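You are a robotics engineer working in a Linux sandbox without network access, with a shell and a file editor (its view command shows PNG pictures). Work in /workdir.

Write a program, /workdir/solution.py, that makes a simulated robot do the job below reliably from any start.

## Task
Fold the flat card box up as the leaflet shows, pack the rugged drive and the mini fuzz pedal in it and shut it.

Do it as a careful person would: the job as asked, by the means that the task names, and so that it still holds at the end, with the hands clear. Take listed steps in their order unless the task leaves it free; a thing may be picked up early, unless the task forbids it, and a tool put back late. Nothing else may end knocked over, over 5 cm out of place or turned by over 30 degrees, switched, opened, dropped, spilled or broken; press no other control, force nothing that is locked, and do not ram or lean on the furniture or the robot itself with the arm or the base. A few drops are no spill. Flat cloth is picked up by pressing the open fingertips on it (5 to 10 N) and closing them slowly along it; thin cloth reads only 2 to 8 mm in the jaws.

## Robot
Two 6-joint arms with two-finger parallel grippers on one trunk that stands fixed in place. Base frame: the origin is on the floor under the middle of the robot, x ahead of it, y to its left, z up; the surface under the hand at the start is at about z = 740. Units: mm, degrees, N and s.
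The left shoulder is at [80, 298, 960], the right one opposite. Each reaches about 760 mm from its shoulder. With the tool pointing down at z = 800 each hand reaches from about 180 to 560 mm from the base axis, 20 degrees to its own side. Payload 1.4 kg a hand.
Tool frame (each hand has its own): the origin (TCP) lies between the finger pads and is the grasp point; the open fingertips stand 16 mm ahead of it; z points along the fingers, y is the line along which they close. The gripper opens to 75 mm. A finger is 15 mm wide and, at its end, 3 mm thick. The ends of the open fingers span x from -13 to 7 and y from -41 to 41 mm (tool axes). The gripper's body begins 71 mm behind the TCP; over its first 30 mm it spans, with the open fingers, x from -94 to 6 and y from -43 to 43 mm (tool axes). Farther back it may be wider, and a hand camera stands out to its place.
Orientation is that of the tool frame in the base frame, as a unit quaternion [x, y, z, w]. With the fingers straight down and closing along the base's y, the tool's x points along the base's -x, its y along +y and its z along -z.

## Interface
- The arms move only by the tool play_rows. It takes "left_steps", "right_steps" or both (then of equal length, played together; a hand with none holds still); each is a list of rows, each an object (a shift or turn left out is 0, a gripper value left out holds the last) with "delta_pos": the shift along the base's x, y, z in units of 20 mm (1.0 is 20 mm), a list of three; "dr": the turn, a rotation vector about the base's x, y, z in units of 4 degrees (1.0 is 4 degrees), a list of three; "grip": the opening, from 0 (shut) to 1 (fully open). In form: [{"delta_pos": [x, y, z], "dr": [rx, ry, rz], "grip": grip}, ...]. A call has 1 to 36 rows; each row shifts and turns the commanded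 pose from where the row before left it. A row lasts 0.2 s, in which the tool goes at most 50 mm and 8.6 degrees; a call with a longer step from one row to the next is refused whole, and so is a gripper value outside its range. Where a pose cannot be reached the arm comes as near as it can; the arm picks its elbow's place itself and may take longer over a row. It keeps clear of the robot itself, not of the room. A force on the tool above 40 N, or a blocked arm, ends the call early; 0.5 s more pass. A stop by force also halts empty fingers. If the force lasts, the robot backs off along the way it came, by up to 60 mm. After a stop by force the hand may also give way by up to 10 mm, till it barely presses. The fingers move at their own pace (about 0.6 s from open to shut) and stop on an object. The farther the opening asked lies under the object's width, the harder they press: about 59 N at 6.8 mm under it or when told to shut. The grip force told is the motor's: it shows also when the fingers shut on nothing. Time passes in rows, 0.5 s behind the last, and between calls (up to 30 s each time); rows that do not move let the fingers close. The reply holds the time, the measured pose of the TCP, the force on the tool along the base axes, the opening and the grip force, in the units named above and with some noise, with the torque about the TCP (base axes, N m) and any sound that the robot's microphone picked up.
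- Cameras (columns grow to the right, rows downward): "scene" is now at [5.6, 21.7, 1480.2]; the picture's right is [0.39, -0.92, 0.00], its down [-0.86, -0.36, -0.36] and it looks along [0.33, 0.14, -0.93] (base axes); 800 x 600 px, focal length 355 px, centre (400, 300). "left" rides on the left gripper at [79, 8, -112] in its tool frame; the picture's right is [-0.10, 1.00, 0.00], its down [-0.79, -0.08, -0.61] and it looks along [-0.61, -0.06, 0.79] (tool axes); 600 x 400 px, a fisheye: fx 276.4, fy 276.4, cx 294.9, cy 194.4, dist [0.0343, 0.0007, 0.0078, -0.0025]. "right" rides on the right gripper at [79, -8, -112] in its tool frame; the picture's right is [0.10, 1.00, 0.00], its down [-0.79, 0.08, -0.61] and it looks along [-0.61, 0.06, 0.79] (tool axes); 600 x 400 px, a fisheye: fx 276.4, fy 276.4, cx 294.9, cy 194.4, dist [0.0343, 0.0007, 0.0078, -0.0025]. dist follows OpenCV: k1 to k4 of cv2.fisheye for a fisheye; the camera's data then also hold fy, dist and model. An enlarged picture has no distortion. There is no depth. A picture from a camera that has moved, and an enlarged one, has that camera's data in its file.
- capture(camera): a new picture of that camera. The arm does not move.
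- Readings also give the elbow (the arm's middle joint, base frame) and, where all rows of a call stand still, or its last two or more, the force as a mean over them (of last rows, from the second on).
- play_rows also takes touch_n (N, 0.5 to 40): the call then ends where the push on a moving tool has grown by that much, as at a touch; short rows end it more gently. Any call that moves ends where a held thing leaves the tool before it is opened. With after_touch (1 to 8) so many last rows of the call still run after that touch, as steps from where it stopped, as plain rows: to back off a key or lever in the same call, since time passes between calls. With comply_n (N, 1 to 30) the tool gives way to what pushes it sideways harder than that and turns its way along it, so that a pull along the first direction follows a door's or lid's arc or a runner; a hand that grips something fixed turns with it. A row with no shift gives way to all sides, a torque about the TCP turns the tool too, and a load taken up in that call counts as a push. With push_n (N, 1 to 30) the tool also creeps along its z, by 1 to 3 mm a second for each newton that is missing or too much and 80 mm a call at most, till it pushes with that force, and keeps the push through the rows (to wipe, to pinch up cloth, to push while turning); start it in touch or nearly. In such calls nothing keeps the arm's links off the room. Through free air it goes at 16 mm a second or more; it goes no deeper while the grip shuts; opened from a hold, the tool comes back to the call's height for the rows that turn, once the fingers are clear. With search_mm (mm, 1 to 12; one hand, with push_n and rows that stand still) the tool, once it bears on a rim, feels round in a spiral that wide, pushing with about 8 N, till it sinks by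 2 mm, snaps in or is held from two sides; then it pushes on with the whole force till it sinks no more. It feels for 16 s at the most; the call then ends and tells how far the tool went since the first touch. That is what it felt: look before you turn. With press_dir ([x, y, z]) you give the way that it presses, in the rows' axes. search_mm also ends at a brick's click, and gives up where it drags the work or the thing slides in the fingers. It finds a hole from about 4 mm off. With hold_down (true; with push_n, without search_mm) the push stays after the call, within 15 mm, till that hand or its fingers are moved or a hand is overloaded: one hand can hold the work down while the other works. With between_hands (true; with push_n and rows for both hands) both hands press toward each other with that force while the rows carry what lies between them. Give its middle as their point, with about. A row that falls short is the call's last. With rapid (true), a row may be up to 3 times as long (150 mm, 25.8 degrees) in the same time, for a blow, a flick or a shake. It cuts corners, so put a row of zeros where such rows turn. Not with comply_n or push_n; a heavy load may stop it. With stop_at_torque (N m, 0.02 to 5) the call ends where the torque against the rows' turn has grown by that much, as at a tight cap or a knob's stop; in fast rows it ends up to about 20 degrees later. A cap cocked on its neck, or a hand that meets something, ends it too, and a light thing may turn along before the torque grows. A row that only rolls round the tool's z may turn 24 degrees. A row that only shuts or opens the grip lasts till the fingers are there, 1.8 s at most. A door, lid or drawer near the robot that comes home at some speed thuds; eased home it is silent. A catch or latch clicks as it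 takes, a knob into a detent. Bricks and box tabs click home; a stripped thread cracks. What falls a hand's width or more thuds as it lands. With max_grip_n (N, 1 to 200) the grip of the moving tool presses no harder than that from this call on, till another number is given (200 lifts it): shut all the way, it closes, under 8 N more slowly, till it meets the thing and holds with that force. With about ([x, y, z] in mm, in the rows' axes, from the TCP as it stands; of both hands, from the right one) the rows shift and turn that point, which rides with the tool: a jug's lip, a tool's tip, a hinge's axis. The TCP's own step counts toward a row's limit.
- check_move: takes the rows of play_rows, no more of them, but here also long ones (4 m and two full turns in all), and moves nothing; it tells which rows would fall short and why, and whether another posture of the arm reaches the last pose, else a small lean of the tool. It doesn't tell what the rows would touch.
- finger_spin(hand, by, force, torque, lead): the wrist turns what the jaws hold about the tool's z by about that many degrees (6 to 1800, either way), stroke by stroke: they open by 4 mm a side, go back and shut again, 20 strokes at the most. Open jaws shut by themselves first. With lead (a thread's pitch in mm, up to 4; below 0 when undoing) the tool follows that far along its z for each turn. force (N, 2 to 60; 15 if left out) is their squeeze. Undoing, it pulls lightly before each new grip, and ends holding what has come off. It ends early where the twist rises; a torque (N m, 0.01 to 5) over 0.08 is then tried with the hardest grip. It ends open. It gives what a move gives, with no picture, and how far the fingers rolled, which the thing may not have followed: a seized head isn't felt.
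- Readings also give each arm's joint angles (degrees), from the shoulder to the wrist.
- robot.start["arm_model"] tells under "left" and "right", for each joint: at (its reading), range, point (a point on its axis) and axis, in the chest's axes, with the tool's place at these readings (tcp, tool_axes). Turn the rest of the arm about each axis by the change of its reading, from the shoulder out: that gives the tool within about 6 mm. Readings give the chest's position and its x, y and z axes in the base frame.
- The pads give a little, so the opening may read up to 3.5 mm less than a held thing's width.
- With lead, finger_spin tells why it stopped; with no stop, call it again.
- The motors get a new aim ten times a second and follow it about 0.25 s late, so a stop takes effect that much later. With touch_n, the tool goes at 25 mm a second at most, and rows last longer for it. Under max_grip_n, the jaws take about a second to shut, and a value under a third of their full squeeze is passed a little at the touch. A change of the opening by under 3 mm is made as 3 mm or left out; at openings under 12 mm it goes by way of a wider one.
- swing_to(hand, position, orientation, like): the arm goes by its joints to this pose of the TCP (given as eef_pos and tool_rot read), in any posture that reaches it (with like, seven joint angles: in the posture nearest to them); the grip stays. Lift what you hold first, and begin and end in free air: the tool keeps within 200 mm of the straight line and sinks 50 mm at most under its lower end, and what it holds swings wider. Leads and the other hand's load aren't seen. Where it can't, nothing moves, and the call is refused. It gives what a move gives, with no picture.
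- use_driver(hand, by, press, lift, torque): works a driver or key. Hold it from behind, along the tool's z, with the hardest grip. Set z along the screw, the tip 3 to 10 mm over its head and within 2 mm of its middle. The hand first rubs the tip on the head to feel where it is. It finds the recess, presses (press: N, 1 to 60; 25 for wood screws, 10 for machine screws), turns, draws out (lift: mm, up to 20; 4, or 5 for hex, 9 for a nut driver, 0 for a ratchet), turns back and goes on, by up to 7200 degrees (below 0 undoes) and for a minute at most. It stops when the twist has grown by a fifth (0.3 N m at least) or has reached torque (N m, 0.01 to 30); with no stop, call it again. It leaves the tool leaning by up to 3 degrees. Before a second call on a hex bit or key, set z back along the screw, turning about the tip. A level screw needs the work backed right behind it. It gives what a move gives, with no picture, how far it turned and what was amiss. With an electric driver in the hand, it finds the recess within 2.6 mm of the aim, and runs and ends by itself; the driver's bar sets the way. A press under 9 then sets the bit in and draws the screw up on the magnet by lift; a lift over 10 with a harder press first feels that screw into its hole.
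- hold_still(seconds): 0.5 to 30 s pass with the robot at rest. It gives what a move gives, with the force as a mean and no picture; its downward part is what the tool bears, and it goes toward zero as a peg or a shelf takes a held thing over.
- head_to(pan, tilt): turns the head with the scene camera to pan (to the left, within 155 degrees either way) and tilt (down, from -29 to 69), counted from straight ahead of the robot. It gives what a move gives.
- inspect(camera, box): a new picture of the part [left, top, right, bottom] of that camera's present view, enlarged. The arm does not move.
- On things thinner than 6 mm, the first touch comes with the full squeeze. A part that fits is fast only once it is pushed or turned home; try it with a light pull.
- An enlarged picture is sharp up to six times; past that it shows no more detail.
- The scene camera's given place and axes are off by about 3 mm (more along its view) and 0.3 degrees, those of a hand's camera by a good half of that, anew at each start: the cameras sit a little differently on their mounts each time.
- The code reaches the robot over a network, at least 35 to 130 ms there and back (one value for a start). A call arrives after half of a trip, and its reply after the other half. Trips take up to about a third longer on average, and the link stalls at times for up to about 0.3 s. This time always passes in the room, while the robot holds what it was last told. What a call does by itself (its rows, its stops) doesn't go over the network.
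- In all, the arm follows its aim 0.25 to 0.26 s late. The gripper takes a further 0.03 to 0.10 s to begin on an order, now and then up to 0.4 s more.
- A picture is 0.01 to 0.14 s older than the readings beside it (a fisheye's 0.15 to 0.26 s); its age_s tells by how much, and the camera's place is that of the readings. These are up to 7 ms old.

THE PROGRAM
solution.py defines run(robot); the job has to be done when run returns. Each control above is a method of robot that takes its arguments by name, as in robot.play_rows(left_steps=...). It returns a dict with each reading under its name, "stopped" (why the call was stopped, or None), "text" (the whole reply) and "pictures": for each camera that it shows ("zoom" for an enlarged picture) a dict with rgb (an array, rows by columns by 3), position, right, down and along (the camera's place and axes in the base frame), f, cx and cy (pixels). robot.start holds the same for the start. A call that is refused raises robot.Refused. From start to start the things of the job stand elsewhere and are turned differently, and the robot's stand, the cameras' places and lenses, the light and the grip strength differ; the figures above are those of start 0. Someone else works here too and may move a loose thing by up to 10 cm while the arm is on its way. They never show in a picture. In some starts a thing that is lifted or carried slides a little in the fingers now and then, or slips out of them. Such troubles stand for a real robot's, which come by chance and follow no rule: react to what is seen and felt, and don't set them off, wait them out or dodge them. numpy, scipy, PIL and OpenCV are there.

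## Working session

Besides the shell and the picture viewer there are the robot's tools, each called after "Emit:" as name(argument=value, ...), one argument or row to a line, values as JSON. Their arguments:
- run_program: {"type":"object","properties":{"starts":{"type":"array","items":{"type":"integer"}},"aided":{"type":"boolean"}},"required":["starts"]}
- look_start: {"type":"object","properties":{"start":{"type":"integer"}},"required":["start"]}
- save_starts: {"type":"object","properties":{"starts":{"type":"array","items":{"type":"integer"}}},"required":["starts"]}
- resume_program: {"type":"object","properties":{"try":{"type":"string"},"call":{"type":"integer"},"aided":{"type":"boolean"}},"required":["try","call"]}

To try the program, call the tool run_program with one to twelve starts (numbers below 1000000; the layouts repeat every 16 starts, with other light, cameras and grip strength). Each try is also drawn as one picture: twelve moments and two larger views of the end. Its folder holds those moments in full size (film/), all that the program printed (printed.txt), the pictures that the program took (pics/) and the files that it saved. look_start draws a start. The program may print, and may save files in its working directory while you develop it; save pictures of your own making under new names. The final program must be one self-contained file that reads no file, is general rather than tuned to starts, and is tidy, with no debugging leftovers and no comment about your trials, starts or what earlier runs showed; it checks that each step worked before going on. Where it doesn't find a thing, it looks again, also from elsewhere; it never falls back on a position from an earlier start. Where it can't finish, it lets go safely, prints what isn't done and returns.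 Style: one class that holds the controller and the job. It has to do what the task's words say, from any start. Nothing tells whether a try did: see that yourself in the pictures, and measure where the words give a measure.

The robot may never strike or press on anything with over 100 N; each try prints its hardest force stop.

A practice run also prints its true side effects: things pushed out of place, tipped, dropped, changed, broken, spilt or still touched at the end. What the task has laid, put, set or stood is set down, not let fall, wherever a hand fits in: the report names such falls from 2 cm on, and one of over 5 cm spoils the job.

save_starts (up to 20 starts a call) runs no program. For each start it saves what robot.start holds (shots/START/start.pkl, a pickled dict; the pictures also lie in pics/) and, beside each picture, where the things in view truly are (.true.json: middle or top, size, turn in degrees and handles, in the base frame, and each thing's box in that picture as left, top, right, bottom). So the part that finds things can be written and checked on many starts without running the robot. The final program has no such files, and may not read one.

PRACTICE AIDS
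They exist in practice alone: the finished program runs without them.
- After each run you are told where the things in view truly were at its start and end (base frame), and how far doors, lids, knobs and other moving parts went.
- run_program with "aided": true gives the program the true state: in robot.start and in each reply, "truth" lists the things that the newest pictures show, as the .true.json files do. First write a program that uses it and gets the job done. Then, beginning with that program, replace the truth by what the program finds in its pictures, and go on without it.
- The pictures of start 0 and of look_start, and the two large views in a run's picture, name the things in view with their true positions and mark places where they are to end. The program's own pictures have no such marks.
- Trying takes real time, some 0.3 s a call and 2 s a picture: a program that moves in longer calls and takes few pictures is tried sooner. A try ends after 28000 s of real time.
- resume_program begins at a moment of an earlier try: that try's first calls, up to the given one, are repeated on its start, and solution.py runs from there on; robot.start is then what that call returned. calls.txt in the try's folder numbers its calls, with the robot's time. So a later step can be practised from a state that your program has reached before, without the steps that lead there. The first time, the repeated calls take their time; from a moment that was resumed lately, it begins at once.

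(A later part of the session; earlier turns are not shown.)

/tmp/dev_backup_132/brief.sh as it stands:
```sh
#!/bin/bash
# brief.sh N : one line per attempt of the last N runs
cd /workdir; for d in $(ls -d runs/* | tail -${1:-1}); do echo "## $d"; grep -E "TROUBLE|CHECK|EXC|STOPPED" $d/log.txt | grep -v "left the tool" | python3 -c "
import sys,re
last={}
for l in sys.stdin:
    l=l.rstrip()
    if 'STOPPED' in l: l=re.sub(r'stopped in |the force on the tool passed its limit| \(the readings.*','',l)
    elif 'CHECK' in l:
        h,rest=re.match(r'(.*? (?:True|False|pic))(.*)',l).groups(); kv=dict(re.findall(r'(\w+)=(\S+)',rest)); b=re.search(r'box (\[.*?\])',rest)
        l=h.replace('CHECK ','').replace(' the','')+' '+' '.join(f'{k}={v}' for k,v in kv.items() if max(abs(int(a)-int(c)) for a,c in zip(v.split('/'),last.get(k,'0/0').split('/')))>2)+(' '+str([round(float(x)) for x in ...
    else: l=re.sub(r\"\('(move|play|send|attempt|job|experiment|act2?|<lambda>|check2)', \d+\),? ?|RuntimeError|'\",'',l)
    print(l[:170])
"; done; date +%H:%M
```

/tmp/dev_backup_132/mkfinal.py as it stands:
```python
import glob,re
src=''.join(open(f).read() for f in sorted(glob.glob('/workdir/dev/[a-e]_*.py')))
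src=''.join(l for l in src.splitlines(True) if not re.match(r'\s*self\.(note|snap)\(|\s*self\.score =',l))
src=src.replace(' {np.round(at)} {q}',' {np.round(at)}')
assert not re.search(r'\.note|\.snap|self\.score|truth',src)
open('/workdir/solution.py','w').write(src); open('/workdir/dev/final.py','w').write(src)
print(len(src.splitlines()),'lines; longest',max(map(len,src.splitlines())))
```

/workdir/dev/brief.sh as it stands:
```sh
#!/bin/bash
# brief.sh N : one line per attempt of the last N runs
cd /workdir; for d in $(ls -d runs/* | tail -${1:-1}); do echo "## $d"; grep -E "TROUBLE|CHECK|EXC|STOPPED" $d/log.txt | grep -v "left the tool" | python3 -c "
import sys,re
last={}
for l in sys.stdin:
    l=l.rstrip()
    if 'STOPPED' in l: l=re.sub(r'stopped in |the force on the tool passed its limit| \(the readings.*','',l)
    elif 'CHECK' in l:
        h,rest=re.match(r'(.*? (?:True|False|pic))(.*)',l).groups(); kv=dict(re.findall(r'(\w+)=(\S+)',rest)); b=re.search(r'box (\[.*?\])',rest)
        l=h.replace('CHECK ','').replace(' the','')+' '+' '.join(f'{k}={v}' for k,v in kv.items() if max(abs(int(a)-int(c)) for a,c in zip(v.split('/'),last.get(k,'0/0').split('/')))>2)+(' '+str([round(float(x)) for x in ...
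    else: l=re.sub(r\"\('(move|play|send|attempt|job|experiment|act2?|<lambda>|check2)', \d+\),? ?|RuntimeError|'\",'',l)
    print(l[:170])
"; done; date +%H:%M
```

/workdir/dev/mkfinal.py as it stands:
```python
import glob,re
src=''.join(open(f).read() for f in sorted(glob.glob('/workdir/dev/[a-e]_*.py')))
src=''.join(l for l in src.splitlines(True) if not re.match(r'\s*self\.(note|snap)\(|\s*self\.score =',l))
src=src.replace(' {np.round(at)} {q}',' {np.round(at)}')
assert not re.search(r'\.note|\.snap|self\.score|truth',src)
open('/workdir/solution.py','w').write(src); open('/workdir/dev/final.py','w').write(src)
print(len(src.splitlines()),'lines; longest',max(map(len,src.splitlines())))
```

Emit:
run_program(
  starts=[1015,59,69,70,71,72],
  aided=true,
)

```text
start 1015: the program ran to its end; ended at 706 s after 390 calls; force stops 0; side effects: none; picture: runs/140_start1015/film.png
truly, at the start (base frame, mm): flat card box middle [468.0, 97.0, 741.0], turned -71.0 degrees; rugged drive middle [626.0, -119.0, 749.0], turned -119.0 degrees; flat card box inside top [470.0, 98.0, 743.0], turned -71.0 degrees; mini fuzz pedal middle [380.0, -175.0, 756.0], turned 94.0 degrees; folded teal t-shirt middle [464.0, 457.0, 771.0], turned -89.0 degrees; folded teal t-shirt middle [473.0, 462.0, 750.0], turned -91.0 degrees; flat card box right front ear middle [420.0, -39.0, 741.0], turned to -0.0 degrees (shut 90.0, open 0.0); flat card box inner wall middle [338.0, 52.0, 741.0], turned to 0.0 degrees (shut 90.0, open 0.0); flat card box wall top middle [361.0, 60.0, 741.0], turned to -0.0 degrees (shut 90.0, open 0.0); flat card box front wall middle [385.0, 68.0, 741.0], turned to -0.0 degrees (shut 90.0, open 0.0); flat card box right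 side middle [505.0, -10.0, 741.0], turned to 0.0 degrees (shut 90.0, open 0.0); duster middle [486.0, -344.0, 756.0], its own corners [[472.0, -228.0, 742.0], [413.0, -317.0, 741.0], [402.0, -437.0, 741.0], [554.0, -350.0, 741.0]], 29% lying open; cleaner bottle cap middle [341.0, -420.0, 748.0], turned 90.0 degrees; dust brush middle [600.0, -255.0, 776.0], turned -90.0 degrees; flat card box left side middle [431.0, 204.0, 741.0], turned to 0.0 degrees (shut 90.0, open 0.0); flat card box left back ear middle [513.0, 233.0, 741.0], turned to 0.0 degrees (shut 90.0, open 0.0)
truly, at the end (base frame, mm): flat card box middle [397.0, 57.0, 741.0], turned -87.0 degrees; rugged drive middle [626.0, -119.0, 749.0], turned -119.0 degrees; flat card box inside top [399.0, 57.0, 743.0], turned -87.0 degrees; mini fuzz pedal middle [380.0, -175.0, 756.0], turned 94.0 degrees; cleaner bottle cap middle [341.0, -420.0, 748.0], turned 90.0 degrees; folded teal t-shirt middle [464.0, 457.0, 771.0], turned -89.0 degrees; duster middle [486.0, -344.0, 756.0], its own corners [[472.0, -228.0, 742.0], [413.0, -317.0, 741.0], [402.0, -437.0, 741.0], [554.0, -350.0, 741.0]], 29% lying open; folded teal t-shirt middle [473.0, 462.0, 750.0], turned -91.0 degrees; flat card box left front ear middle [330.0, 118.0, 764.0], turned to 89.5 degrees (shut 90.0, open 0.0); flat card box left side middle [392.0, 149.0, 763.0], turned to 88.7 degrees (shut 90.0, open 0.0); flat card box wall top middle [334.0, 54.0, 785.0], turned to 79.7 degrees (shut 90.0, open 0.0); flat card box left back ear middle [454.0, 128.0, 763.0], turned to 94.8 degrees (shut 90.0, open 0.0); flat card box front wall middle [330.0, 53.0, 763.0], turned to 89.4 degrees (shut 90.0, open 0.0); flat card box inner wall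 middle [337.0, 54.0, 765.0], turned to 99.2 degrees (shut 90.0, open 0.0); head cleaner bottle middle [595.0, -435.0, 780.0], turned -90.0 degrees; swab tube middle [600.0, -315.0, 780.0], turned -90.0 degrees
truly, parts that move: flat card box right front ear turns from 90 (shut) to 0 (open) degrees: -0 at the start, -74 to 154.9 on the way, 89.6 at the end; flat card box inner wall turns from 90 (shut) to 0 (open) degrees: 0 at the start, -1.8 to 110.2 on the way, 99.2 at the end; flat card box wall top turns from 90 (shut) to 0 (open) degrees: -0 at the start, -1 to 98.9 on the way, 79.7 at the end; flat card box front wall turns from 90 (shut) to 0 (open) degrees: -0 at the start, -0 to 91.3 on the way, 89.4 at the end; flat card box right side turns from 90 (shut) to 0 (open) degrees: 0 at the start, 0 to 159.3 on the way, 91.8 at the end; flat card box left side turns from 90 (shut) to 0 (open) degrees: 0 at the start, 0 to 147.8 on the way, 88.7 at the end; flat card box left back ear turns from 90 (shut) to 0 (open) degrees: 0 at the start, -33.3 to 163.7 on the way, 94.8 at the end; flat card box left front ear turns from 90 (shut) to 0 (open) degrees: -0 at the start, -33.3 to 158.7 on the way, 89.5 at the end

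start 59: the program ran to its end; ended at 642 s after 353 calls; force stops 0; side effects: none; picture: runs/140_start59/film.png
truly, at the start (base frame, mm): flat card box middle [370.0, 47.0, 741.0], turned -76.0 degrees; rugged drive middle [413.0, -160.0, 749.0], turned -11.0 degrees; flat card box inside top [371.0, 47.0, 743.0], turned -76.0 degrees; mini fuzz pedal middle [298.0, -165.0, 756.0], turned 147.0 degrees; flat card box front wall middle [284.0, 26.0, 741.0], turned to -0.0 degrees (shut 90.0, open 0.0); flat card box wall top middle [260.0, 20.0, 741.0], turned to -0.0 degrees (shut 90.0, open 0.0); flat card box left side middle [343.0, 157.0, 741.0], turned to 0.0 degrees (shut 90.0, open 0.0); flat card box left front ear middle [255.0, 135.0, 741.0], turned to -0.0 degrees (shut 90.0, open 0.0); flat card box inner wall middle [236.0, 14.0, 741.0], turned to 0.0 degrees (shut 90.0, open 0.0); flat card box back wall middle [455.0, 68.0, 741.0], turned to -0.0 degrees (shut 90.0, open 0.0); flat card box right side middle [397.0, -63.0, 741.0], turned to 0.0 degrees (shut 90.0, open 0.0); flat card box right front ear middle [309.0, -84.0, 741.0], turned to -0.0 degrees (shut 90.0, open 0.0); flat card box left back ear middle [428.0, 177.0, 741.0], turned to 0.0 degrees (shut 90.0, open 0.0); flat card box right back ear middle [482.0, -42.0, 741.0], turned to 0.0 degrees (shut 90.0, open 0.0); flat card box lid middle [536.0, 88.0, 741.0], turned to -0.0 degrees (shut 90.0, open 0.0); flat card box left lid wing middle [514.0, 189.0, 741.0], turned to 0.0 degrees (shut 90.0, open 0.0)
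truly, at the end (base frame, mm): flat card box middle [398.0, 59.0, 741.0], turned -87.0 degrees; rugged drive middle [460.0, -171.0, 749.0], turned -73.0 degrees; flat card box inside top [400.0, 59.0, 743.0], turned -87.0 degrees; mini fuzz pedal middle [298.0, -165.0, 756.0], turned 147.0 degrees; cleaner bottle cap middle [241.0, -420.0, 748.0], turned 90.0 degrees; folded teal t-shirt middle [365.0, 457.0, 771.0], turned -89.0 degrees; duster middle [386.0, -344.0, 756.0], its own corners [[372.0, -228.0, 742.0], [313.0, -317.0, 741.0], [302.0, -437.0, 741.0], [453.0, -351.0, 741.0]], 29% lying open; folded teal t-shirt middle [373.0, 462.0, 750.0], turned -91.0 degrees; head cleaner bottle middle [495.0, -435.0, 780.0], turned -90.0 degrees; swab tube middle [500.0, -315.0, 780.0], turned -90.0 degrees; flat card box left side middle [394.0, 150.0, 763.0], turned to 90.4 degrees (shut 90.0, open 0.0); flat card box left front ear middle [332.0, 120.0, 763.0], turned to 89.6 degrees (shut 90.0, open 0.0); dust brush middle [500.0, -255.0, 776.0], turned -90.0 degrees; caddy middle [364.0, -600.0, 766.0], turned -90.0 degrees; splicing tape roll middle [550.0, -370.0, 746.0], turned -90.0 degrees; flat card box wall top middle [334.0, 56.0, 785.0], turned to 80.1 degrees (shut 90.0, open 0.0)
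truly, parts that move: flat card box front wall turns from 90 (shut) to 0 (open) degrees: -0 at the start, -0.3 to 90.9 on the way, 89.4 at the end; flat card box wall top turns from 90 (shut) to 0 (open) degrees: -0 at the start, -0 to 98.6 on the way, 80.1 at the end; flat card box left side turns from 90 (shut) to 0 (open) degrees: 0 at the start, 0 to 158.7 on the way, 90.4 at the end; flat card box left front ear turns from 90 (shut) to 0 (open) degrees: -0 at the start, -71.8 to 158.6 on the way, 89.6 at the end; flat card box inner wall turns from 90 (shut) to 0 (open) degrees: 0 at the start, 0 to 110.2 on the way, 98.8 at the end; flat card box back wall turns from 90 (shut) to 0 (open) degrees: -0 at the start, -0 to 0.1 on the way, 0 at the end; flat card box right side turns from 90 (shut) to 0 (open) degrees: 0 at the start, 0 to 158.8 on the way, 90.1 at the end; flat card box right front ear turns from 90 (shut) to 0 (open) degrees: -0 at the start, -72.3 to 151.8 on the way, 89.6 at the end

start 69: the program ran to its end; ended at 745 s after 421 calls; force stops 0; side effects: none; picture: runs/140_start69/film.png
truly, at the start (base frame, mm): flat card box middle [464.0, 283.0, 741.0], turned -90.0 degrees; rugged drive middle [615.0, 0.0, 749.0], turned 123.0 degrees; flat card box inside top [466.0, 283.0, 743.0], turned -90.0 degrees; mini fuzz pedal middle [457.0, 43.0, 756.0], turned 91.0 degrees; flat card box inner wall middle [326.0, 282.0, 741.0], turned to 0.0 degrees (shut 90.0, open 0.0); flat card box wall top middle [351.0, 282.0, 741.0], turned to -0.0 degrees (shut 90.0, open 0.0); flat card box front wall middle [376.0, 282.0, 741.0], turned to -0.0 degrees (shut 90.0, open 0.0); cleaner bottle cap middle [341.0,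 -270.0, 748.0], turned 90.0 degrees; flat card box left front ear middle [373.0, 395.0, 741.0], turned to -0.0 degrees (shut 90.0, open 0.0); flat card box right front ear middle [374.0, 169.0, 741.0], turned to -0.0 degrees (shut 90.0, open 0.0); caddy middle [464.0, -450.0, 766.0], turned -90.0 degrees; flat card box left side middle [464.0, 396.0, 741.0], turned to 0.0 degrees (shut 90.0, open 0.0); flat card box right side middle [464.0, 169.0, 741.0], turned to 0.0 degrees (shut 90.0, open 0.0); duster middle [486.0, -194.0, 756.0], its own corners [[472.0, -78.0, 742.0], [413.0, -167.0, 741.0], [402.0, -287.0, 741.0], [554.0, -200.0, 741.0]], 29% lying open; flat card box back wall middle [552.0, 283.0, 741.0], turned to -0.0 degrees (shut 90.0, open 0.0); head cleaner bottle middle [595.0, -285.0, 780.0], turned -90.0 degrees
truly, at the end (base frame, mm): flat card box middle [387.0, 95.0, 741.0], turned -90.0 degrees; rugged drive middle [600.0, 462.0, 749.0], turned 87.0 degrees; flat card box inside top [389.0, 95.0, 743.0], turned -90.0 degrees; mini fuzz pedal middle [334.0, -182.0, 756.0], turned 112.0 degrees; cleaner bottle cap middle [341.0, -270.0, 748.0], turned 90.0 degrees; flat card box left front ear middle [324.0, 159.0, 762.0], turned to 89.6 degrees (shut 90.0, open 0.0); flat card box left side middle [387.0, 186.0, 763.0], turned to 91.7 degrees (shut 90.0, open 0.0); flat card box wall top middle [324.0, 95.0, 785.0], turned to 79.8 degrees (shut 90.0, open 0.0); caddy middle [464.0, -450.0, 766.0], turned -90.0 degrees; flat card box front wall middle [320.0, 95.0, 763.0], turned to 89.4 degrees (shut 90.0, open 0.0); flat card box inner wall middle [327.0, 95.0, 765.0], turned to 99.1 degrees (shut 90.0, open 0.0); flat card box left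 back ear middle [449.0, 161.0, 762.0], turned to 92.8 degrees (shut 90.0, open 0.0); duster middle [486.0, -194.0, 755.0], its own corners [[472.0, -78.0, 742.0], [413.0, -167.0, 741.0], [402.0, -287.0, 741.0], [553.0, -200.0, 741.0]], 29% lying open; folded teal t-shirt middle [464.0, 607.0, 771.0], turned -89.0 degrees; folded teal t-shirt middle [473.0, 612.0, 750.0], turned -91.0 degrees; cracked roller middle [425.0, -650.0, 747.0], turned -90.0 degrees
truly, parts that move: flat card box inner wall turns from 90 (shut) to 0 (open) degrees: 0 at the start, -0.6 to 111 on the way, 99.1 at the end; flat card box wall top turns from 90 (shut) to 0 (open) degrees: -0 at the start, -0.8 to 99.1 on the way, 79.8 at the end; flat card box front wall turns from 90 (shut) to 0 (open) degrees: -0 at the start, -0.1 to 91.3 on the way, 89.4 at the end; flat card box left front ear turns from 90 (shut) to 0 (open) degrees: -0 at the start, -72.9 to 156.4 on the way, 89.6 at the end; flat card box right front ear turns from 90 (shut) to 0 (open) degrees: -0 at the start, -72.1 to 153.4 on the way, 89.6 at the end; flat card box left side turns from 90 (shut) to 0 (open) degrees: 0 at the start, 0 to 159 on the way, 91.7 at the end; flat card box right side turns from 90 (shut) to 0 (open) degrees: 0 at the start, -0.1 to 158.8 on the way, 91.6 at the end; flat card box back wall turns from 90 (shut) to 0 (open) degrees: -0 at the start, -0 to 0.2 on the way, 0.1 at the end

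start 70: the program ran to its end; ended at 739 s after 435 calls; force stops 1, the hardest at 40 N; side effects: none; picture: runs/140_start70/film.png
truly, at the start (base frame, mm): flat card box middle [386.0, 166.0, 741.0], turned -103.0 degrees; rugged drive middle [507.0, -55.0, 749.0], turned -103.0 degrees; flat card box inside top [387.0, 166.0, 743.0], turned -103.0 degrees; mini fuzz pedal middle [299.0, -76.0, 756.0], turned -38.0 degrees; caddy middle [364.0, -500.0, 766.0], turned -90.0 degrees; flat card box front wall middle [300.0, 185.0, 741.0], turned to -0.0 degrees (shut 90.0, open 0.0); flat card box wall top middle [275.0, 191.0, 741.0], turned to 0.0 degrees (shut 90.0, open 0.0); flat card box inner wall middle [252.0, 196.0, 741.0], turned to 0.0 degrees (shut 90.0, open 0.0); flat card box right front ear middle [273.0, 76.0, 741.0], turned to -0.0 degrees (shut 90.0, open 0.0); head cleaner bottle middle [495.0, -335.0, 780.0], turned -90.0 degrees; flat card box right side middle [361.0, 56.0, 741.0], turned to 0.0 degrees (shut 90.0, open 0.0); flat card box left front ear middle [322.0, 296.0, 741.0], turned to -0.0 degrees (shut 90.0, open 0.0); cleaner bottle cap middle [241.0, -320.0, 748.0], turned 90.0 degrees; flat card box left side middle [411.0, 276.0, 741.0], turned to 0.0 degrees (shut 90.0, open 0.0); flat card box back wall middle [472.0, 147.0, 741.0], turned to -0.0 degrees (shut 90.0, open 0.0); duster middle [386.0, -244.0, 756.0], its own corners [[372.0, -128.0, 742.0], [313.0, -217.0, 741.0], [302.0, -337.0, 741.0], [454.0, -250.0, 741.0]], 29% lying open
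truly, at the end (base frame, mm): flat card box middle [408.0, 68.0, 741.0], turned -91.0 degrees; rugged drive middle [511.0, 341.0, 749.0], turned -84.0 degrees; flat card box inside top [409.0, 68.0, 743.0], turned -91.0 degrees; mini fuzz pedal middle [302.0, 377.0, 756.0], turned -71.0 degrees; cleaner bottle cap middle [241.0, -320.0, 748.0], turned 90.0 degrees; duster middle [386.0, -244.0, 756.0], its own corners [[372.0, -128.0, 742.0], [313.0, -217.0, 741.0], [302.0, -337.0, 741.0], [454.0, -250.0, 741.0]], 29% lying open; folded teal t-shirt middle [364.0, 557.0, 771.0], turned -89.0 degrees; caddy middle [364.0, -500.0, 766.0], turned -90.0 degrees; folded teal t-shirt middle [373.0, 562.0, 750.0], turned -91.0 degrees; head cleaner bottle middle [495.0, -335.0, 780.0], turned -90.0 degrees; flat card box left front ear middle [345.0, 133.0, 763.0], turned to 89.6 degrees (shut 90.0, open 0.0); flat card box left side middle [408.0, 160.0, 763.0], turned to 90.6 degrees (shut 90.0, open 0.0); swab tube middle [500.0, -215.0, 780.0], turned -90.0 degrees; flat card box wall top middle [344.0, 69.0, 785.0], turned to 79.8 degrees (shut 90.0, open 0.0); flat card box front wall middle [341.0, 69.0, 763.0], turned to 89.4 degrees (shut 90.0, open 0.0); flat card box inner wall middle [348.0, 69.0, 765.0], turned to 99.1 degrees (shut 90.0, open 0.0)
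truly, parts that move: flat card box front wall turns from 90 (shut) to 0 (open) degrees: -0 at the start, -0.4 to 91 on the way, 89.4 at the end; flat card box wall top turns from 90 (shut) to 0 (open) degrees: 0 at the start, 0 to 98.7 on the way, 79.8 at the end; flat card box inner wall turns from 90 (shut) to 0 (open) degrees: 0 at the start, -0.1 to 111.5 on the way, 99.1 at the end; flat card box right front ear turns from 90 (shut) to 0 (open) degrees: -0 at the start, -70.4 to 158.2 on the way, 89.6 at the end; flat card box right side turns from 90 (shut) to 0 (open) degrees: 0 at the start, -0.1 to 158.2 on the way, 91 at the end; flat card box left front ear turns from 90 (shut) to 0 (open) degrees: -0 at the start, -69.3 to 153.6 on the way, 89.6 at the end; flat card box left side turns from 90 (shut) to 0 (open) degrees: 0 at the start, 0 to 157.9 on the way, 90.6 at the end; flat card box back wall turns from 90 (shut) to 0 (open) degrees: -0 at the start, -0.1 to 0.2 on the way, 0 at the end

start 71: the program ran to its end; ended at 701 s after 396 calls; force stops 0; side effects: none; picture: runs/140_start71/film.png
truly, at the start (base frame, mm): flat card box middle [468.0, 97.0, 741.0], turned -71.0 degrees; rugged drive middle [626.0, -120.0, 749.0], turned -119.0 degrees; flat card box inside top [470.0, 98.0, 743.0], turned -71.0 degrees; mini fuzz pedal middle [380.0, -175.0, 756.0], turned 94.0 degrees; flat card box left front ear middle [345.0, 174.0, 741.0], turned to -0.0 degrees (shut 90.0, open 0.0); flat card box inner wall middle [338.0, 52.0, 741.0], turned to 0.0 degrees (shut 90.0, open 0.0); flat card box wall top middle [361.0, 60.0, 741.0], turned to -0.0 degrees (shut 90.0, open 0.0); flat card box front wall middle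 [385.0, 68.0, 741.0], turned to -0.0 degrees (shut 90.0, open 0.0); flat card box left side middle [431.0, 204.0, 741.0], turned to 0.0 degrees (shut 90.0, open 0.0); flat card box right front ear middle [420.0, -39.0, 741.0], turned to -0.0 degrees (shut 90.0, open 0.0); duster middle [486.0, -344.0, 756.0], its own corners [[472.0, -228.0, 742.0], [413.0, -317.0, 741.0], [402.0, -437.0, 741.0], [553.0, -351.0, 741.0]], 29% lying open; cleaner bottle cap middle [341.0, -420.0, 748.0], turned 90.0 degrees; flat card box left back ear middle [513.0, 232.0, 741.0], turned to 0.0 degrees (shut 90.0, open 0.0); dust brush middle [600.0, -255.0, 776.0], turned -90.0 degrees; flat card box right side middle [505.0, -10.0, 741.0], turned to 0.0 degrees (shut 90.0, open 0.0); flat card box back wall middle [551.0, 126.0, 741.0], turned to -0.0 degrees (shut 90.0, open 0.0)
truly, at the end (base frame, mm): flat card box middle [406.0, 60.0, 741.0], turned -88.0 degrees; rugged drive middle [626.0, -120.0, 749.0], turned -119.0 degrees; flat card box inside top [408.0, 60.0, 743.0], turned -88.0 degrees; mini fuzz pedal middle [380.0, -175.0, 756.0], turned 94.0 degrees; cleaner bottle cap middle [341.0, -420.0, 748.0], turned 90.0 degrees; folded teal t-shirt middle [465.0, 457.0, 771.0], turned -89.0 degrees; folded teal t-shirt middle [473.0, 462.0, 750.0], turned -91.0 degrees; duster middle [486.0, -344.0, 756.0], its own corners [[472.0, -228.0, 742.0], [413.0, -317.0, 741.0], [402.0, -437.0, 741.0], [553.0, -351.0, 741.0]], 29% lying open; flat card box left front ear middle [340.0, 122.0, 763.0], turned to 89.6 degrees (shut 90.0, open 0.0); flat card box left side middle [403.0, 151.0, 763.0], turned to 90.4 degrees (shut 90.0, open 0.0); flat card box wall top middle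 [343.0, 57.0, 785.0], turned to 79.9 degrees (shut 90.0, open 0.0); flat card box left back ear middle [465.0, 129.0, 763.0], turned to 94.8 degrees (shut 90.0, open 0.0); flat card box front wall middle [339.0, 57.0, 763.0], turned to 89.4 degrees (shut 90.0, open 0.0); flat card box inner wall middle [346.0, 58.0, 765.0], turned to 99.0 degrees (shut 90.0, open 0.0); head cleaner bottle middle [595.0, -435.0, 780.0], turned -90.0 degrees; swab tube middle [600.0, -315.0, 780.0], turned -90.0 degrees
truly, parts that move: flat card box left front ear turns from 90 (shut) to 0 (open) degrees: -0 at the start, -49.1 to 154.5 on the way, 89.6 at the end; flat card box inner wall turns from 90 (shut) to 0 (open) degrees: 0 at the start, -1.2 to 109.9 on the way, 99 at the end; flat card box wall top turns from 90 (shut) to 0 (open) degrees: -0 at the start, -0.5 to 98.9 on the way, 79.9 at the end; flat card box front wall turns from 90 (shut) to 0 (open) degrees: -0 at the start, -0 to 91.4 on the way, 89.4 at the end; flat card box left side turns from 90 (shut) to 0 (open) degrees: 0 at the start, 0 to 151.8 on the way, 90.4 at the end; flat card box right front ear turns from 90 (shut) to 0 (open) degrees: -0 at the start, -71.3 to 154.5 on the way, 89.6 at the end; flat card box left back ear turns from 90 (shut) to 0 (open) degrees: 0 at the start, -49.1 to 163.8 on the way, 94.8 at the end; flat card box right side turns from 90 (shut) to 0 (open) degrees: 0 at the start, 0 to 158.5 on the way, 91.3 at the end

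start 72: the program ran to its end; ended at 795 s after 455 calls; force stops 0; side effects: none; picture: runs/140_start72/film.png
truly, at the start (base frame, mm): flat card box middle [286.0, 208.0, 741.0], turned -75.0 degrees; rugged drive middle [450.0, 7.0, 749.0], turned -69.0 degrees; flat card box inside top [288.0, 209.0, 743.0], turned -75.0 degrees; mini fuzz pedal middle [310.0, -26.0, 756.0], turned 112.0 degrees; caddy middle [314.0, -450.0, 766.0], turned -90.0 degrees; head cleaner bottle middle [445.0, -285.0, 780.0], turned -90.0 degrees; cleaner bottle cap middle [191.0, -270.0, 748.0], turned 90.0 degrees; duster middle [336.0, -194.0, 756.0], its own corners [[322.0, -78.0, 742.0], [263.0, -167.0, 741.0], [252.0, -287.0, 741.0], [404.0, -200.0, 741.0]], 29% lying open; flat card box left side middle [256.0, 317.0, 741.0], turned to 0.0 degrees (shut 90.0, open 0.0); flat card box left back ear middle [341.0, 340.0, 741.0], turned to 0.0 degrees (shut 90.0, open 0.0); flat card box left front ear middle [169.0, 293.0, 741.0], turned to -0.0 degrees (shut 90.0, open 0.0); flat card box back wall middle [371.0, 232.0, 741.0], turned to -0.0 degrees (shut 90.0, open 0.0); swab tube middle [450.0, -165.0, 780.0], turned -90.0 degrees; flat card box front wall middle [201.0, 185.0, 741.0], turned to -0.0 degrees (shut 90.0, open 0.0); flat card box wall top middle [177.0, 178.0, 741.0], turned to -0.0 degrees (shut 90.0, open 0.0); splicing tape roll middle [500.0, -220.0, 746.0], turned -90.0 degrees
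truly, at the end (base frame, mm): flat card box middle [389.0, 91.0, 741.0], turned -89.0 degrees; rugged drive middle [512.0, 421.0, 749.0], turned -114.0 degrees; flat card box inside top [391.0, 91.0, 743.0], turned -89.0 degrees; mini fuzz pedal middle [285.0, 425.0, 756.0], turned 60.0 degrees; cleaner bottle cap middle [191.0, -270.0, 748.0], turned 90.0 degrees; caddy middle [314.0, -450.0, 766.0], turned -90.0 degrees; head cleaner bottle middle [445.0, -285.0, 780.0], turned -90.0 degrees; duster middle [336.0, -194.0, 756.0], its own corners [[322.0, -78.0, 742.0], [263.0, -167.0, 741.0], [252.0, -287.0, 741.0], [404.0, -200.0, 741.0]], 29% lying open; folded teal t-shirt middle [314.0, 607.0, 771.0], turned -89.0 degrees; flat card box left front ear middle [325.0, 155.0, 763.0], turned to 89.6 degrees (shut 90.0, open 0.0); flat card box left side middle [388.0, 183.0, 763.0], turned to 90.2 degrees (shut 90.0, open 0.0); folded teal t-shirt middle [323.0, 612.0, 750.0], turned -91.0 degrees; flat card box wall top middle [326.0, 91.0, 785.0], turned to 80.1 degrees (shut 90.0, open 0.0); swab tube middle [450.0, -165.0, 780.0], turned -90.0 degrees; cracked roller middle [275.0, -650.0, 747.0], turned -90.0 degrees; flat card box front wall middle [323.0, 91.0, 763.0], turned to 89.4 degrees (shut 90.0, open 0.0)
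truly, parts that move: flat card box left side turns from 90 (shut) to 0 (open) degrees: 0 at the start, 0 to 157.8 on the way, 90.2 at the end; flat card box left back ear turns from 90 (shut) to 0 (open) degrees: 0 at the start, -68.8 to 161.4 on the way, 93.3 at the end; flat card box left front ear turns from 90 (shut) to 0 (open) degrees: -0 at the start, -68.9 to 151.6 on the way, 89.6 at the end; flat card box back wall turns from 90 (shut) to 0 (open) degrees: -0 at the start, -0 to 0.1 on the way, 0.1 at the end; flat card box front wall turns from 90 (shut) to 0 (open) degrees: -0 at the start, -0.2 to 90.8 on the way, 89.4 at the end; flat card box wall top turns from 90 (shut) to 0 (open) degrees: -0 at the start, -0 to 98.5 on the way, 80.1 at the end; flat card box left lid wing turns from 90 (shut) to 0 (open) degrees: 0 at the start, 0 to 0 on the way, 0 at the end; flat card box right back ear turns from 90 (shut) to 0 (open) degrees: 0 at the start, -72.6 to 169.8 on the way, 98.4 at the end
```

```bash
cd /workdir; dev/brief.sh 6 | grep -vE "making room|side up" | sed -E 's/ \[[-0-9,]+\]$//; s/=-?[0-9]+\//=/g' | cut -c1-110
```

```text
## runs/140_start1015
266 turning right ears in True rs=82 rf=89 rb=96
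291 turning left ears in True lf=92 lb=96
311 righting left side True rb=94
323 righting right side True rs=92 rb=97
359 folding front wall up True F=60 T=56
386 locking front wall True F=60 T=56 I=0
## runs/140_start59
240 turning right ears in True rs=81 rf=88 rb=97
266 turning left ears in True lf=92 lb=94
286 righting right side True rs=91
323 folding front wall up True F=60 T=56 I=0
349 locking front wall True T=56
## runs/140_start69
307 turning right ears in True rs=81 rf=88 rb=96
333 turning left ears in True lf=90 rf=88 lb=93
353 righting right side True rs=92
390 folding front wall up True F=50 T=56 I=0
417 locking front wall True F=50 T=56 I=0
## runs/140_start70
213 STOPPED row 2 (left hand):  at 40 N
317 turning right ears in True rs=82 rf=91 rb=94
343 turning left ears in True lf=89 lb=95 rb=97
363 righting right side True rs=91
404 folding front wall up True F=60 T=56 I=0
431 locking front wall True F=60 T=56 I=0
## runs/140_start71
286 turning right ears in True rs=80 rf=89 rb=97
311 turning left ears in True lf=89 lb=96
331 righting right side True rs=91 rb=93
365 folding front wall up True F=60 T=56
392 locking front wall True F=60 T=56 I=0
## runs/140_start72
312 turning right ears in True rs=83 rf=91 rb=99
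338 turning left ears in True lf=88 lb=94
358 righting right side True rs=92
374 folding front wall up False F=5
425 folding front wall up True rf=86 F=50 T=56 I=0
451 locking front wall True F=50 T=56
21:29
```

```bash
cd /workdir && python3 dev/mkfinal.py && cp dev/final.py dev/final_141.py && python3 -c "import ast;t=ast.parse(open('solution.py').read());print([n.name for n in t.body if isinstance(n,ast.ClassDef)])"
```

```text
1814 lines; longest 120
['BoxPacker']
```

Emit:
run_program(
  starts=[1024,1025,1026,1027,1028,1029,1030,1031,1032,1033,1034,1035],
)

```text
start 1024: the program ran to its end; ended at 1135 s after 626 calls; force stops 0; side effects: none; picture: runs/141_start1024/film.png
truly, at the start (base frame, mm): flat card box middle [375.0, 165.0, 741.0], turned -29.0 degrees; rugged drive middle [485.0, -73.0, 749.0], turned -58.0 degrees; flat card box inside top [376.0, 167.0, 743.0], turned -29.0 degrees; mini fuzz pedal middle [333.0, -60.0, 756.0], turned -179.0 degrees; flat card box left side middle [276.0, 220.0, 741.0], turned to 0.0 degrees (shut 90.0, open 0.0); flat card box left back ear middle [318.0, 296.0, 741.0], turned to 0.0 degrees (shut 90.0, open 0.0); flat card box back wall middle [417.0, 243.0, 741.0], turned to -0.0 degrees (shut 90.0, open 0.0); flat card box left front ear middle [232.0, 140.0, 741.0], turned to -0.0 degrees (shut 90.0, open 0.0); flat card box left lid wing middle [368.0, 367.0, 741.0], turned to 0.0 degrees (shut 90.0, open 0.0); cleaner bottle cap middle [241.0, -320.0, 748.0], turned 90.0 degrees; flat card box front wall middle [333.0, 88.0, 741.0], turned to -0.0 degrees (shut 90.0, open 0.0); flat card box lid middle [457.0, 316.0, 741.0], turned to 0.0 degrees (shut 90.0, open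 0.0); flat card box wall top middle [321.0, 66.0, 741.0], turned to -0.0 degrees (shut 90.0, open 0.0); caddy middle [364.0, -500.0, 766.0], turned -90.0 degrees; flat card box inner wall middle [309.0, 45.0, 741.0], turned to -0.0 degrees (shut 90.0, open 0.0); flat card box right side middle [474.0, 111.0, 741.0], turned to 0.0 degrees (shut 90.0, open 0.0)
truly, at the end (base frame, mm): flat card box middle [370.0, 85.0, 741.0], turned -81.0 degrees; flat card box inside top [372.0, 85.0, 743.0], turned -81.0 degrees; mini fuzz pedal middle [378.0, 49.0, 759.0], turned -81.0 degrees; cleaner bottle cap middle [241.0, -320.0, 748.0], turned 90.0 degrees; duster middle [386.0, -244.0, 756.0], its own corners [[372.0, -128.0, 742.0], [313.0, -217.0, 741.0], [302.0, -337.0, 741.0], [454.0, -250.0, 741.0]], 29% lying open; folded teal t-shirt middle [364.0, 557.0, 771.0], turned -89.0 degrees; caddy middle [364.0, -500.0, 766.0], turned -90.0 degrees; folded teal t-shirt middle [373.0, 562.0, 750.0], turned -91.0 degrees; flat card box left side middle [356.0, 175.0, 763.0], turned to 90.1 degrees (shut 90.0, open 0.0); head cleaner bottle middle [495.0, -335.0, 780.0], turned -90.0 degrees; flat card box left lid wing middle [361.0, 169.0, 769.0], turned to 98.2 degrees (shut 90.0, open 0.0); swab tube middle [500.0, -215.0, 780.0], turned -90.0 degrees; flat card box wall top middle [308.0, 75.0, 785.0], turned to 89.2 degrees (shut 90.0, open 0.0); flat card box lid middle [378.0, 86.0, 785.0], turned to 92.2 degrees (shut 90.0, open 0.0); flat card box lid flap middle [316.0, 76.0, 769.0], turned to 87.1 degrees (shut 90.0, open 0.0); flat card box front wall middle [304.0, 74.0, 763.0], turned to 89.3 degrees (shut 90.0, open 0.0)
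truly, parts that move: flat card box left side turns from 90 (shut) to 0 (open) degrees: 0 at the start, 0 to 158.4 on the way, 90.1 at the end; flat card box left back ear turns from 90 (shut) to 0 (open) degrees: 0 at the start, -71.1 to 163.2 on the way, 89.5 at the end; flat card box back wall turns from 90 (shut) to 0 (open) degrees: -0 at the start, -0 to 90.8 on the way, 87 at the end; flat card box left front ear turns from 90 (shut) to 0 (open) degrees: -0 at the start, -71.2 to 153 on the way, 89.6 at the end; flat card box left lid wing turns from 90 (shut) to 0 (open) degrees: 0 at the start, -3.2 to 172 on the way, 98.2 at the end; flat card box front wall turns from 90 (shut) to 0 (open) degrees: -0 at the start, -0.2 to 90.8 on the way, 89.3 at the end; flat card box lid turns from 90 (shut) to 0 (open) degrees: 0 at the start, -0.2 to 92.7 on the way, 92.2 at the end; flat card box wall top turns from 90 (shut) to 0 (open) degrees: -0 at the start, -0 to 98.9 on the way, 89.2 at the end
The box is folded, packed and shut.

start 1025: the program ran to its end; ended at 1117 s after 619 calls; force stops 1, the hardest at 40 N; side effects: none; picture: runs/141_start1025/film.png
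truly, at the start (base frame, mm): flat card box middle [404.0, 133.0, 741.0], turned -67.0 degrees; rugged drive middle [525.0, -71.0, 749.0], turned -58.0 degrees; flat card box inside top [406.0, 134.0, 743.0], turned -67.0 degrees; mini fuzz pedal middle [345.0, -71.0, 756.0], turned -123.0 degrees; flat card box left side middle [359.0, 237.0, 741.0], turned to 0.0 degrees (shut 90.0, open 0.0); flat card box left back ear middle [440.0, 272.0, 741.0], turned to 0.0 degrees (shut 90.0, open 0.0); flat card box left front ear middle [276.0, 201.0, 741.0], turned to -0.0 degrees (shut 90.0, open 0.0); flat card box back wall middle [485.0, 168.0, 741.0], turned to -0.0 degrees (shut 90.0, open 0.0); flat card box front wall middle [323.0, 98.0, 741.0], turned to -0.0 degrees (shut 90.0, open 0.0); flat card box left lid wing middle [523.0, 297.0, 741.0], turned to 0.0 degrees (shut 90.0, open 0.0); flat card box wall top middle [300.0, 89.0, 741.0], turned to -0.0 degrees (shut 90.0, open 0.0); cleaner bottle cap middle [291.0, -320.0, 748.0], turned 90.0 degrees; flat card box inner wall middle [278.0, 79.0, 741.0], turned to -0.0 degrees (shut 90.0, open 0.0); flat card box lid middle [561.0, 201.0, 741.0], turned to 0.0 degrees (shut 90.0, open 0.0); caddy middle [414.0, -500.0, 766.0], turned -90.0 degrees; flat card box right side middle [449.0, 30.0, 741.0], turned to 0.0 degrees (shut 90.0, open 0.0)
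truly, at the end (base frame, mm): flat card box middle [392.0, 85.0, 741.0], turned -86.0 degrees; rugged drive middle [396.0, 117.0, 752.0], turned -86.0 degrees; flat card box inside top [394.0, 85.0, 743.0], turned -86.0 degrees; cleaner bottle cap middle [291.0, -320.0, 748.0], turned 90.0 degrees; folded teal t-shirt middle [414.0, 557.0, 771.0], turned -89.0 degrees; duster middle [436.0, -244.0, 755.0], its own corners [[422.0, -128.0, 742.0], [363.0, -217.0, 741.0], [352.0, -337.0, 741.0], [504.0, -250.0, 741.0]], 29% lying open; flat card box left side middle [385.0, 177.0, 763.0], turned to 89.5 degrees (shut 90.0, open 0.0); flat card box left front ear middle [324.0, 145.0, 763.0], turned to 89.5 degrees (shut 90.0, open 0.0); flat card box left lid wing middle [390.0, 169.0, 770.0], turned to 100.5 degrees (shut 90.0, open 0.0); caddy middle [414.0, -500.0, 766.0], turned -90.0 degrees; folded teal t-shirt middle [423.0, 562.0, 750.0], turned -91.0 degrees; head cleaner bottle middle [545.0, -335.0, 780.0], turned -90.0 degrees; flat card box wall top middle [328.0, 81.0, 785.0], turned to 89.3 degrees (shut 90.0, open 0.0); flat card box left back ear middle [451.0, 157.0, 763.0], turned to 89.3 degrees (shut 90.0, open 0.0); flat card box lid flap middle [337.0, 81.0, 769.0], turned to 87.2 degrees (shut 90.0, open 0.0); flat card box front wall middle [325.0, 81.0, 763.0], turned to 89.3 degrees (shut 90.0, open 0.0)
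truly, parts that move: flat card box left side turns from 90 (shut) to 0 (open) degrees: 0 at the start, 0 to 158.5 on the way, 89.5 at the end; flat card box left back ear turns from 90 (shut) to 0 (open) degrees: 0 at the start, -71.4 to 165.4 on the way, 89.3 at the end; flat card box left front ear turns from 90 (shut) to 0 (open) degrees: -0 at the start, -71.5 to 158.1 on the way, 89.5 at the end; flat card box back wall turns from 90 (shut) to 0 (open) degrees: -0 at the start, -0.2 to 90.8 on the way, 87 at the end; flat card box front wall turns from 90 (shut) to 0 (open) degrees: -0 at the start, -0.2 to 91 on the way, 89.3 at the end; flat card box left lid wing turns from 90 (shut) to 0 (open) degrees: 0 at the start, -1.1 to 172 on the way, 100.5 at the end; flat card box wall top turns from 90 (shut) to 0 (open) degrees: -0 at the start, -0 to 97.9 on the way, 89.3 at the end; flat card box inner wall turns from 90 (shut) to 0 (open) degrees: -0 at the start, -0 to 104.9 on the way, 89.8 at the end
The box is folded, packed and shut.

start 1026: the program ran to its end; ended at 1165 s after 630 calls; force stops 1, the hardest at 40 N; side effects: none; picture: runs/141_start1026/film.png
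truly, at the start (base frame, mm): flat card box middle [430.0, 100.0, 741.0], turned -83.0 degrees; rugged drive middle [468.0, -135.0, 749.0], turned 177.0 degrees; flat card box inside top [432.0, 100.0, 743.0], turned -83.0 degrees; mini fuzz pedal middle [333.0, -101.0, 756.0], turned -61.0 degrees; flat card box left front ear middle [327.0, 201.0, 741.0], turned to -0.0 degrees (shut 90.0, open 0.0); flat card box inner wall middle [293.0, 84.0, 741.0], turned to -0.0 degrees (shut 90.0, open 0.0); flat card box wall top middle [317.0, 86.0, 741.0], turned to -0.0 degrees (shut 90.0, open 0.0); flat card box front wall middle [342.0, 89.0, 741.0], turned to -0.0 degrees (shut 90.0, open 0.0); cleaner bottle cap middle [291.0, -370.0, 748.0], turned 90.0 degrees; flat card box left side middle [417.0, 212.0, 741.0], turned to 0.0 degrees (shut 90.0, open 0.0); flat card box right front ear middle [353.0, -23.0, 741.0], turned to -0.0 degrees (shut 90.0, open 0.0); flat card box left back ear middle [504.0, 222.0, 741.0], turned to 0.0 degrees (shut 90.0, open 0.0); caddy middle [414.0, -550.0, 766.0], turned -90.0 degrees; flat card box right side middle [443.0, -13.0, 741.0], turned to 0.0 degrees (shut 90.0, open 0.0); flat card box back wall middle [518.0, 110.0, 741.0], turned to -0.0 degrees (shut 90.0, open 0.0); duster middle [436.0, -294.0, 756.0], its own corners [[422.0, -178.0, 742.0], [363.0, -267.0, 741.0], [352.0, -387.0, 741.0], [504.0, -300.0, 741.0]], 29% lying open
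truly, at the end (base frame, mm): flat card box middle [386.0, 77.0, 741.0], turned -86.0 degrees; rugged drive middle [388.0, 102.0, 752.0], turned 94.0 degrees; flat card box inside top [388.0, 77.0, 743.0], turned -86.0 degrees; cleaner bottle cap middle [291.0, -370.0, 748.0], turned 90.0 degrees; folded teal t-shirt middle [414.0, 507.0, 771.0], turned -89.0 degrees; duster middle [436.0, -294.0, 756.0], its own corners [[422.0, -178.0, 742.0], [363.0, -267.0, 741.0], [352.0, -387.0, 741.0], [504.0, -300.0, 741.0]], 29% lying open; folded teal t-shirt middle [423.0, 512.0, 750.0], turned -91.0 degrees; flat card box left side middle [380.0, 168.0, 763.0], turned to 90.6 degrees (shut 90.0, open 0.0); flat card box left lid wing middle [385.0, 163.0, 768.0], turned to 96.1 degrees (shut 90.0, open 0.0); flat card box left front ear middle [319.0, 137.0, 763.0], turned to 89.6 degrees (shut 90.0, open 0.0); caddy middle [414.0, -550.0, 766.0], turned -90.0 degrees; head cleaner bottle middle [545.0, -385.0, 780.0], turned -90.0 degrees; flat card box wall top middle [323.0, 73.0, 785.0], turned to 88.6 degrees (shut 90.0, open 0.0); flat card box left back ear middle [445.0, 148.0, 763.0], turned to 89.7 degrees (shut 90.0, open 0.0); flat card box lid flap middle [331.0, 73.0, 767.0], turned to 86.4 degrees (shut 90.0, open 0.0); flat card box front wall middle [320.0, 72.0, 763.0], turned to 89.3 degrees (shut 90.0, open 0.0)
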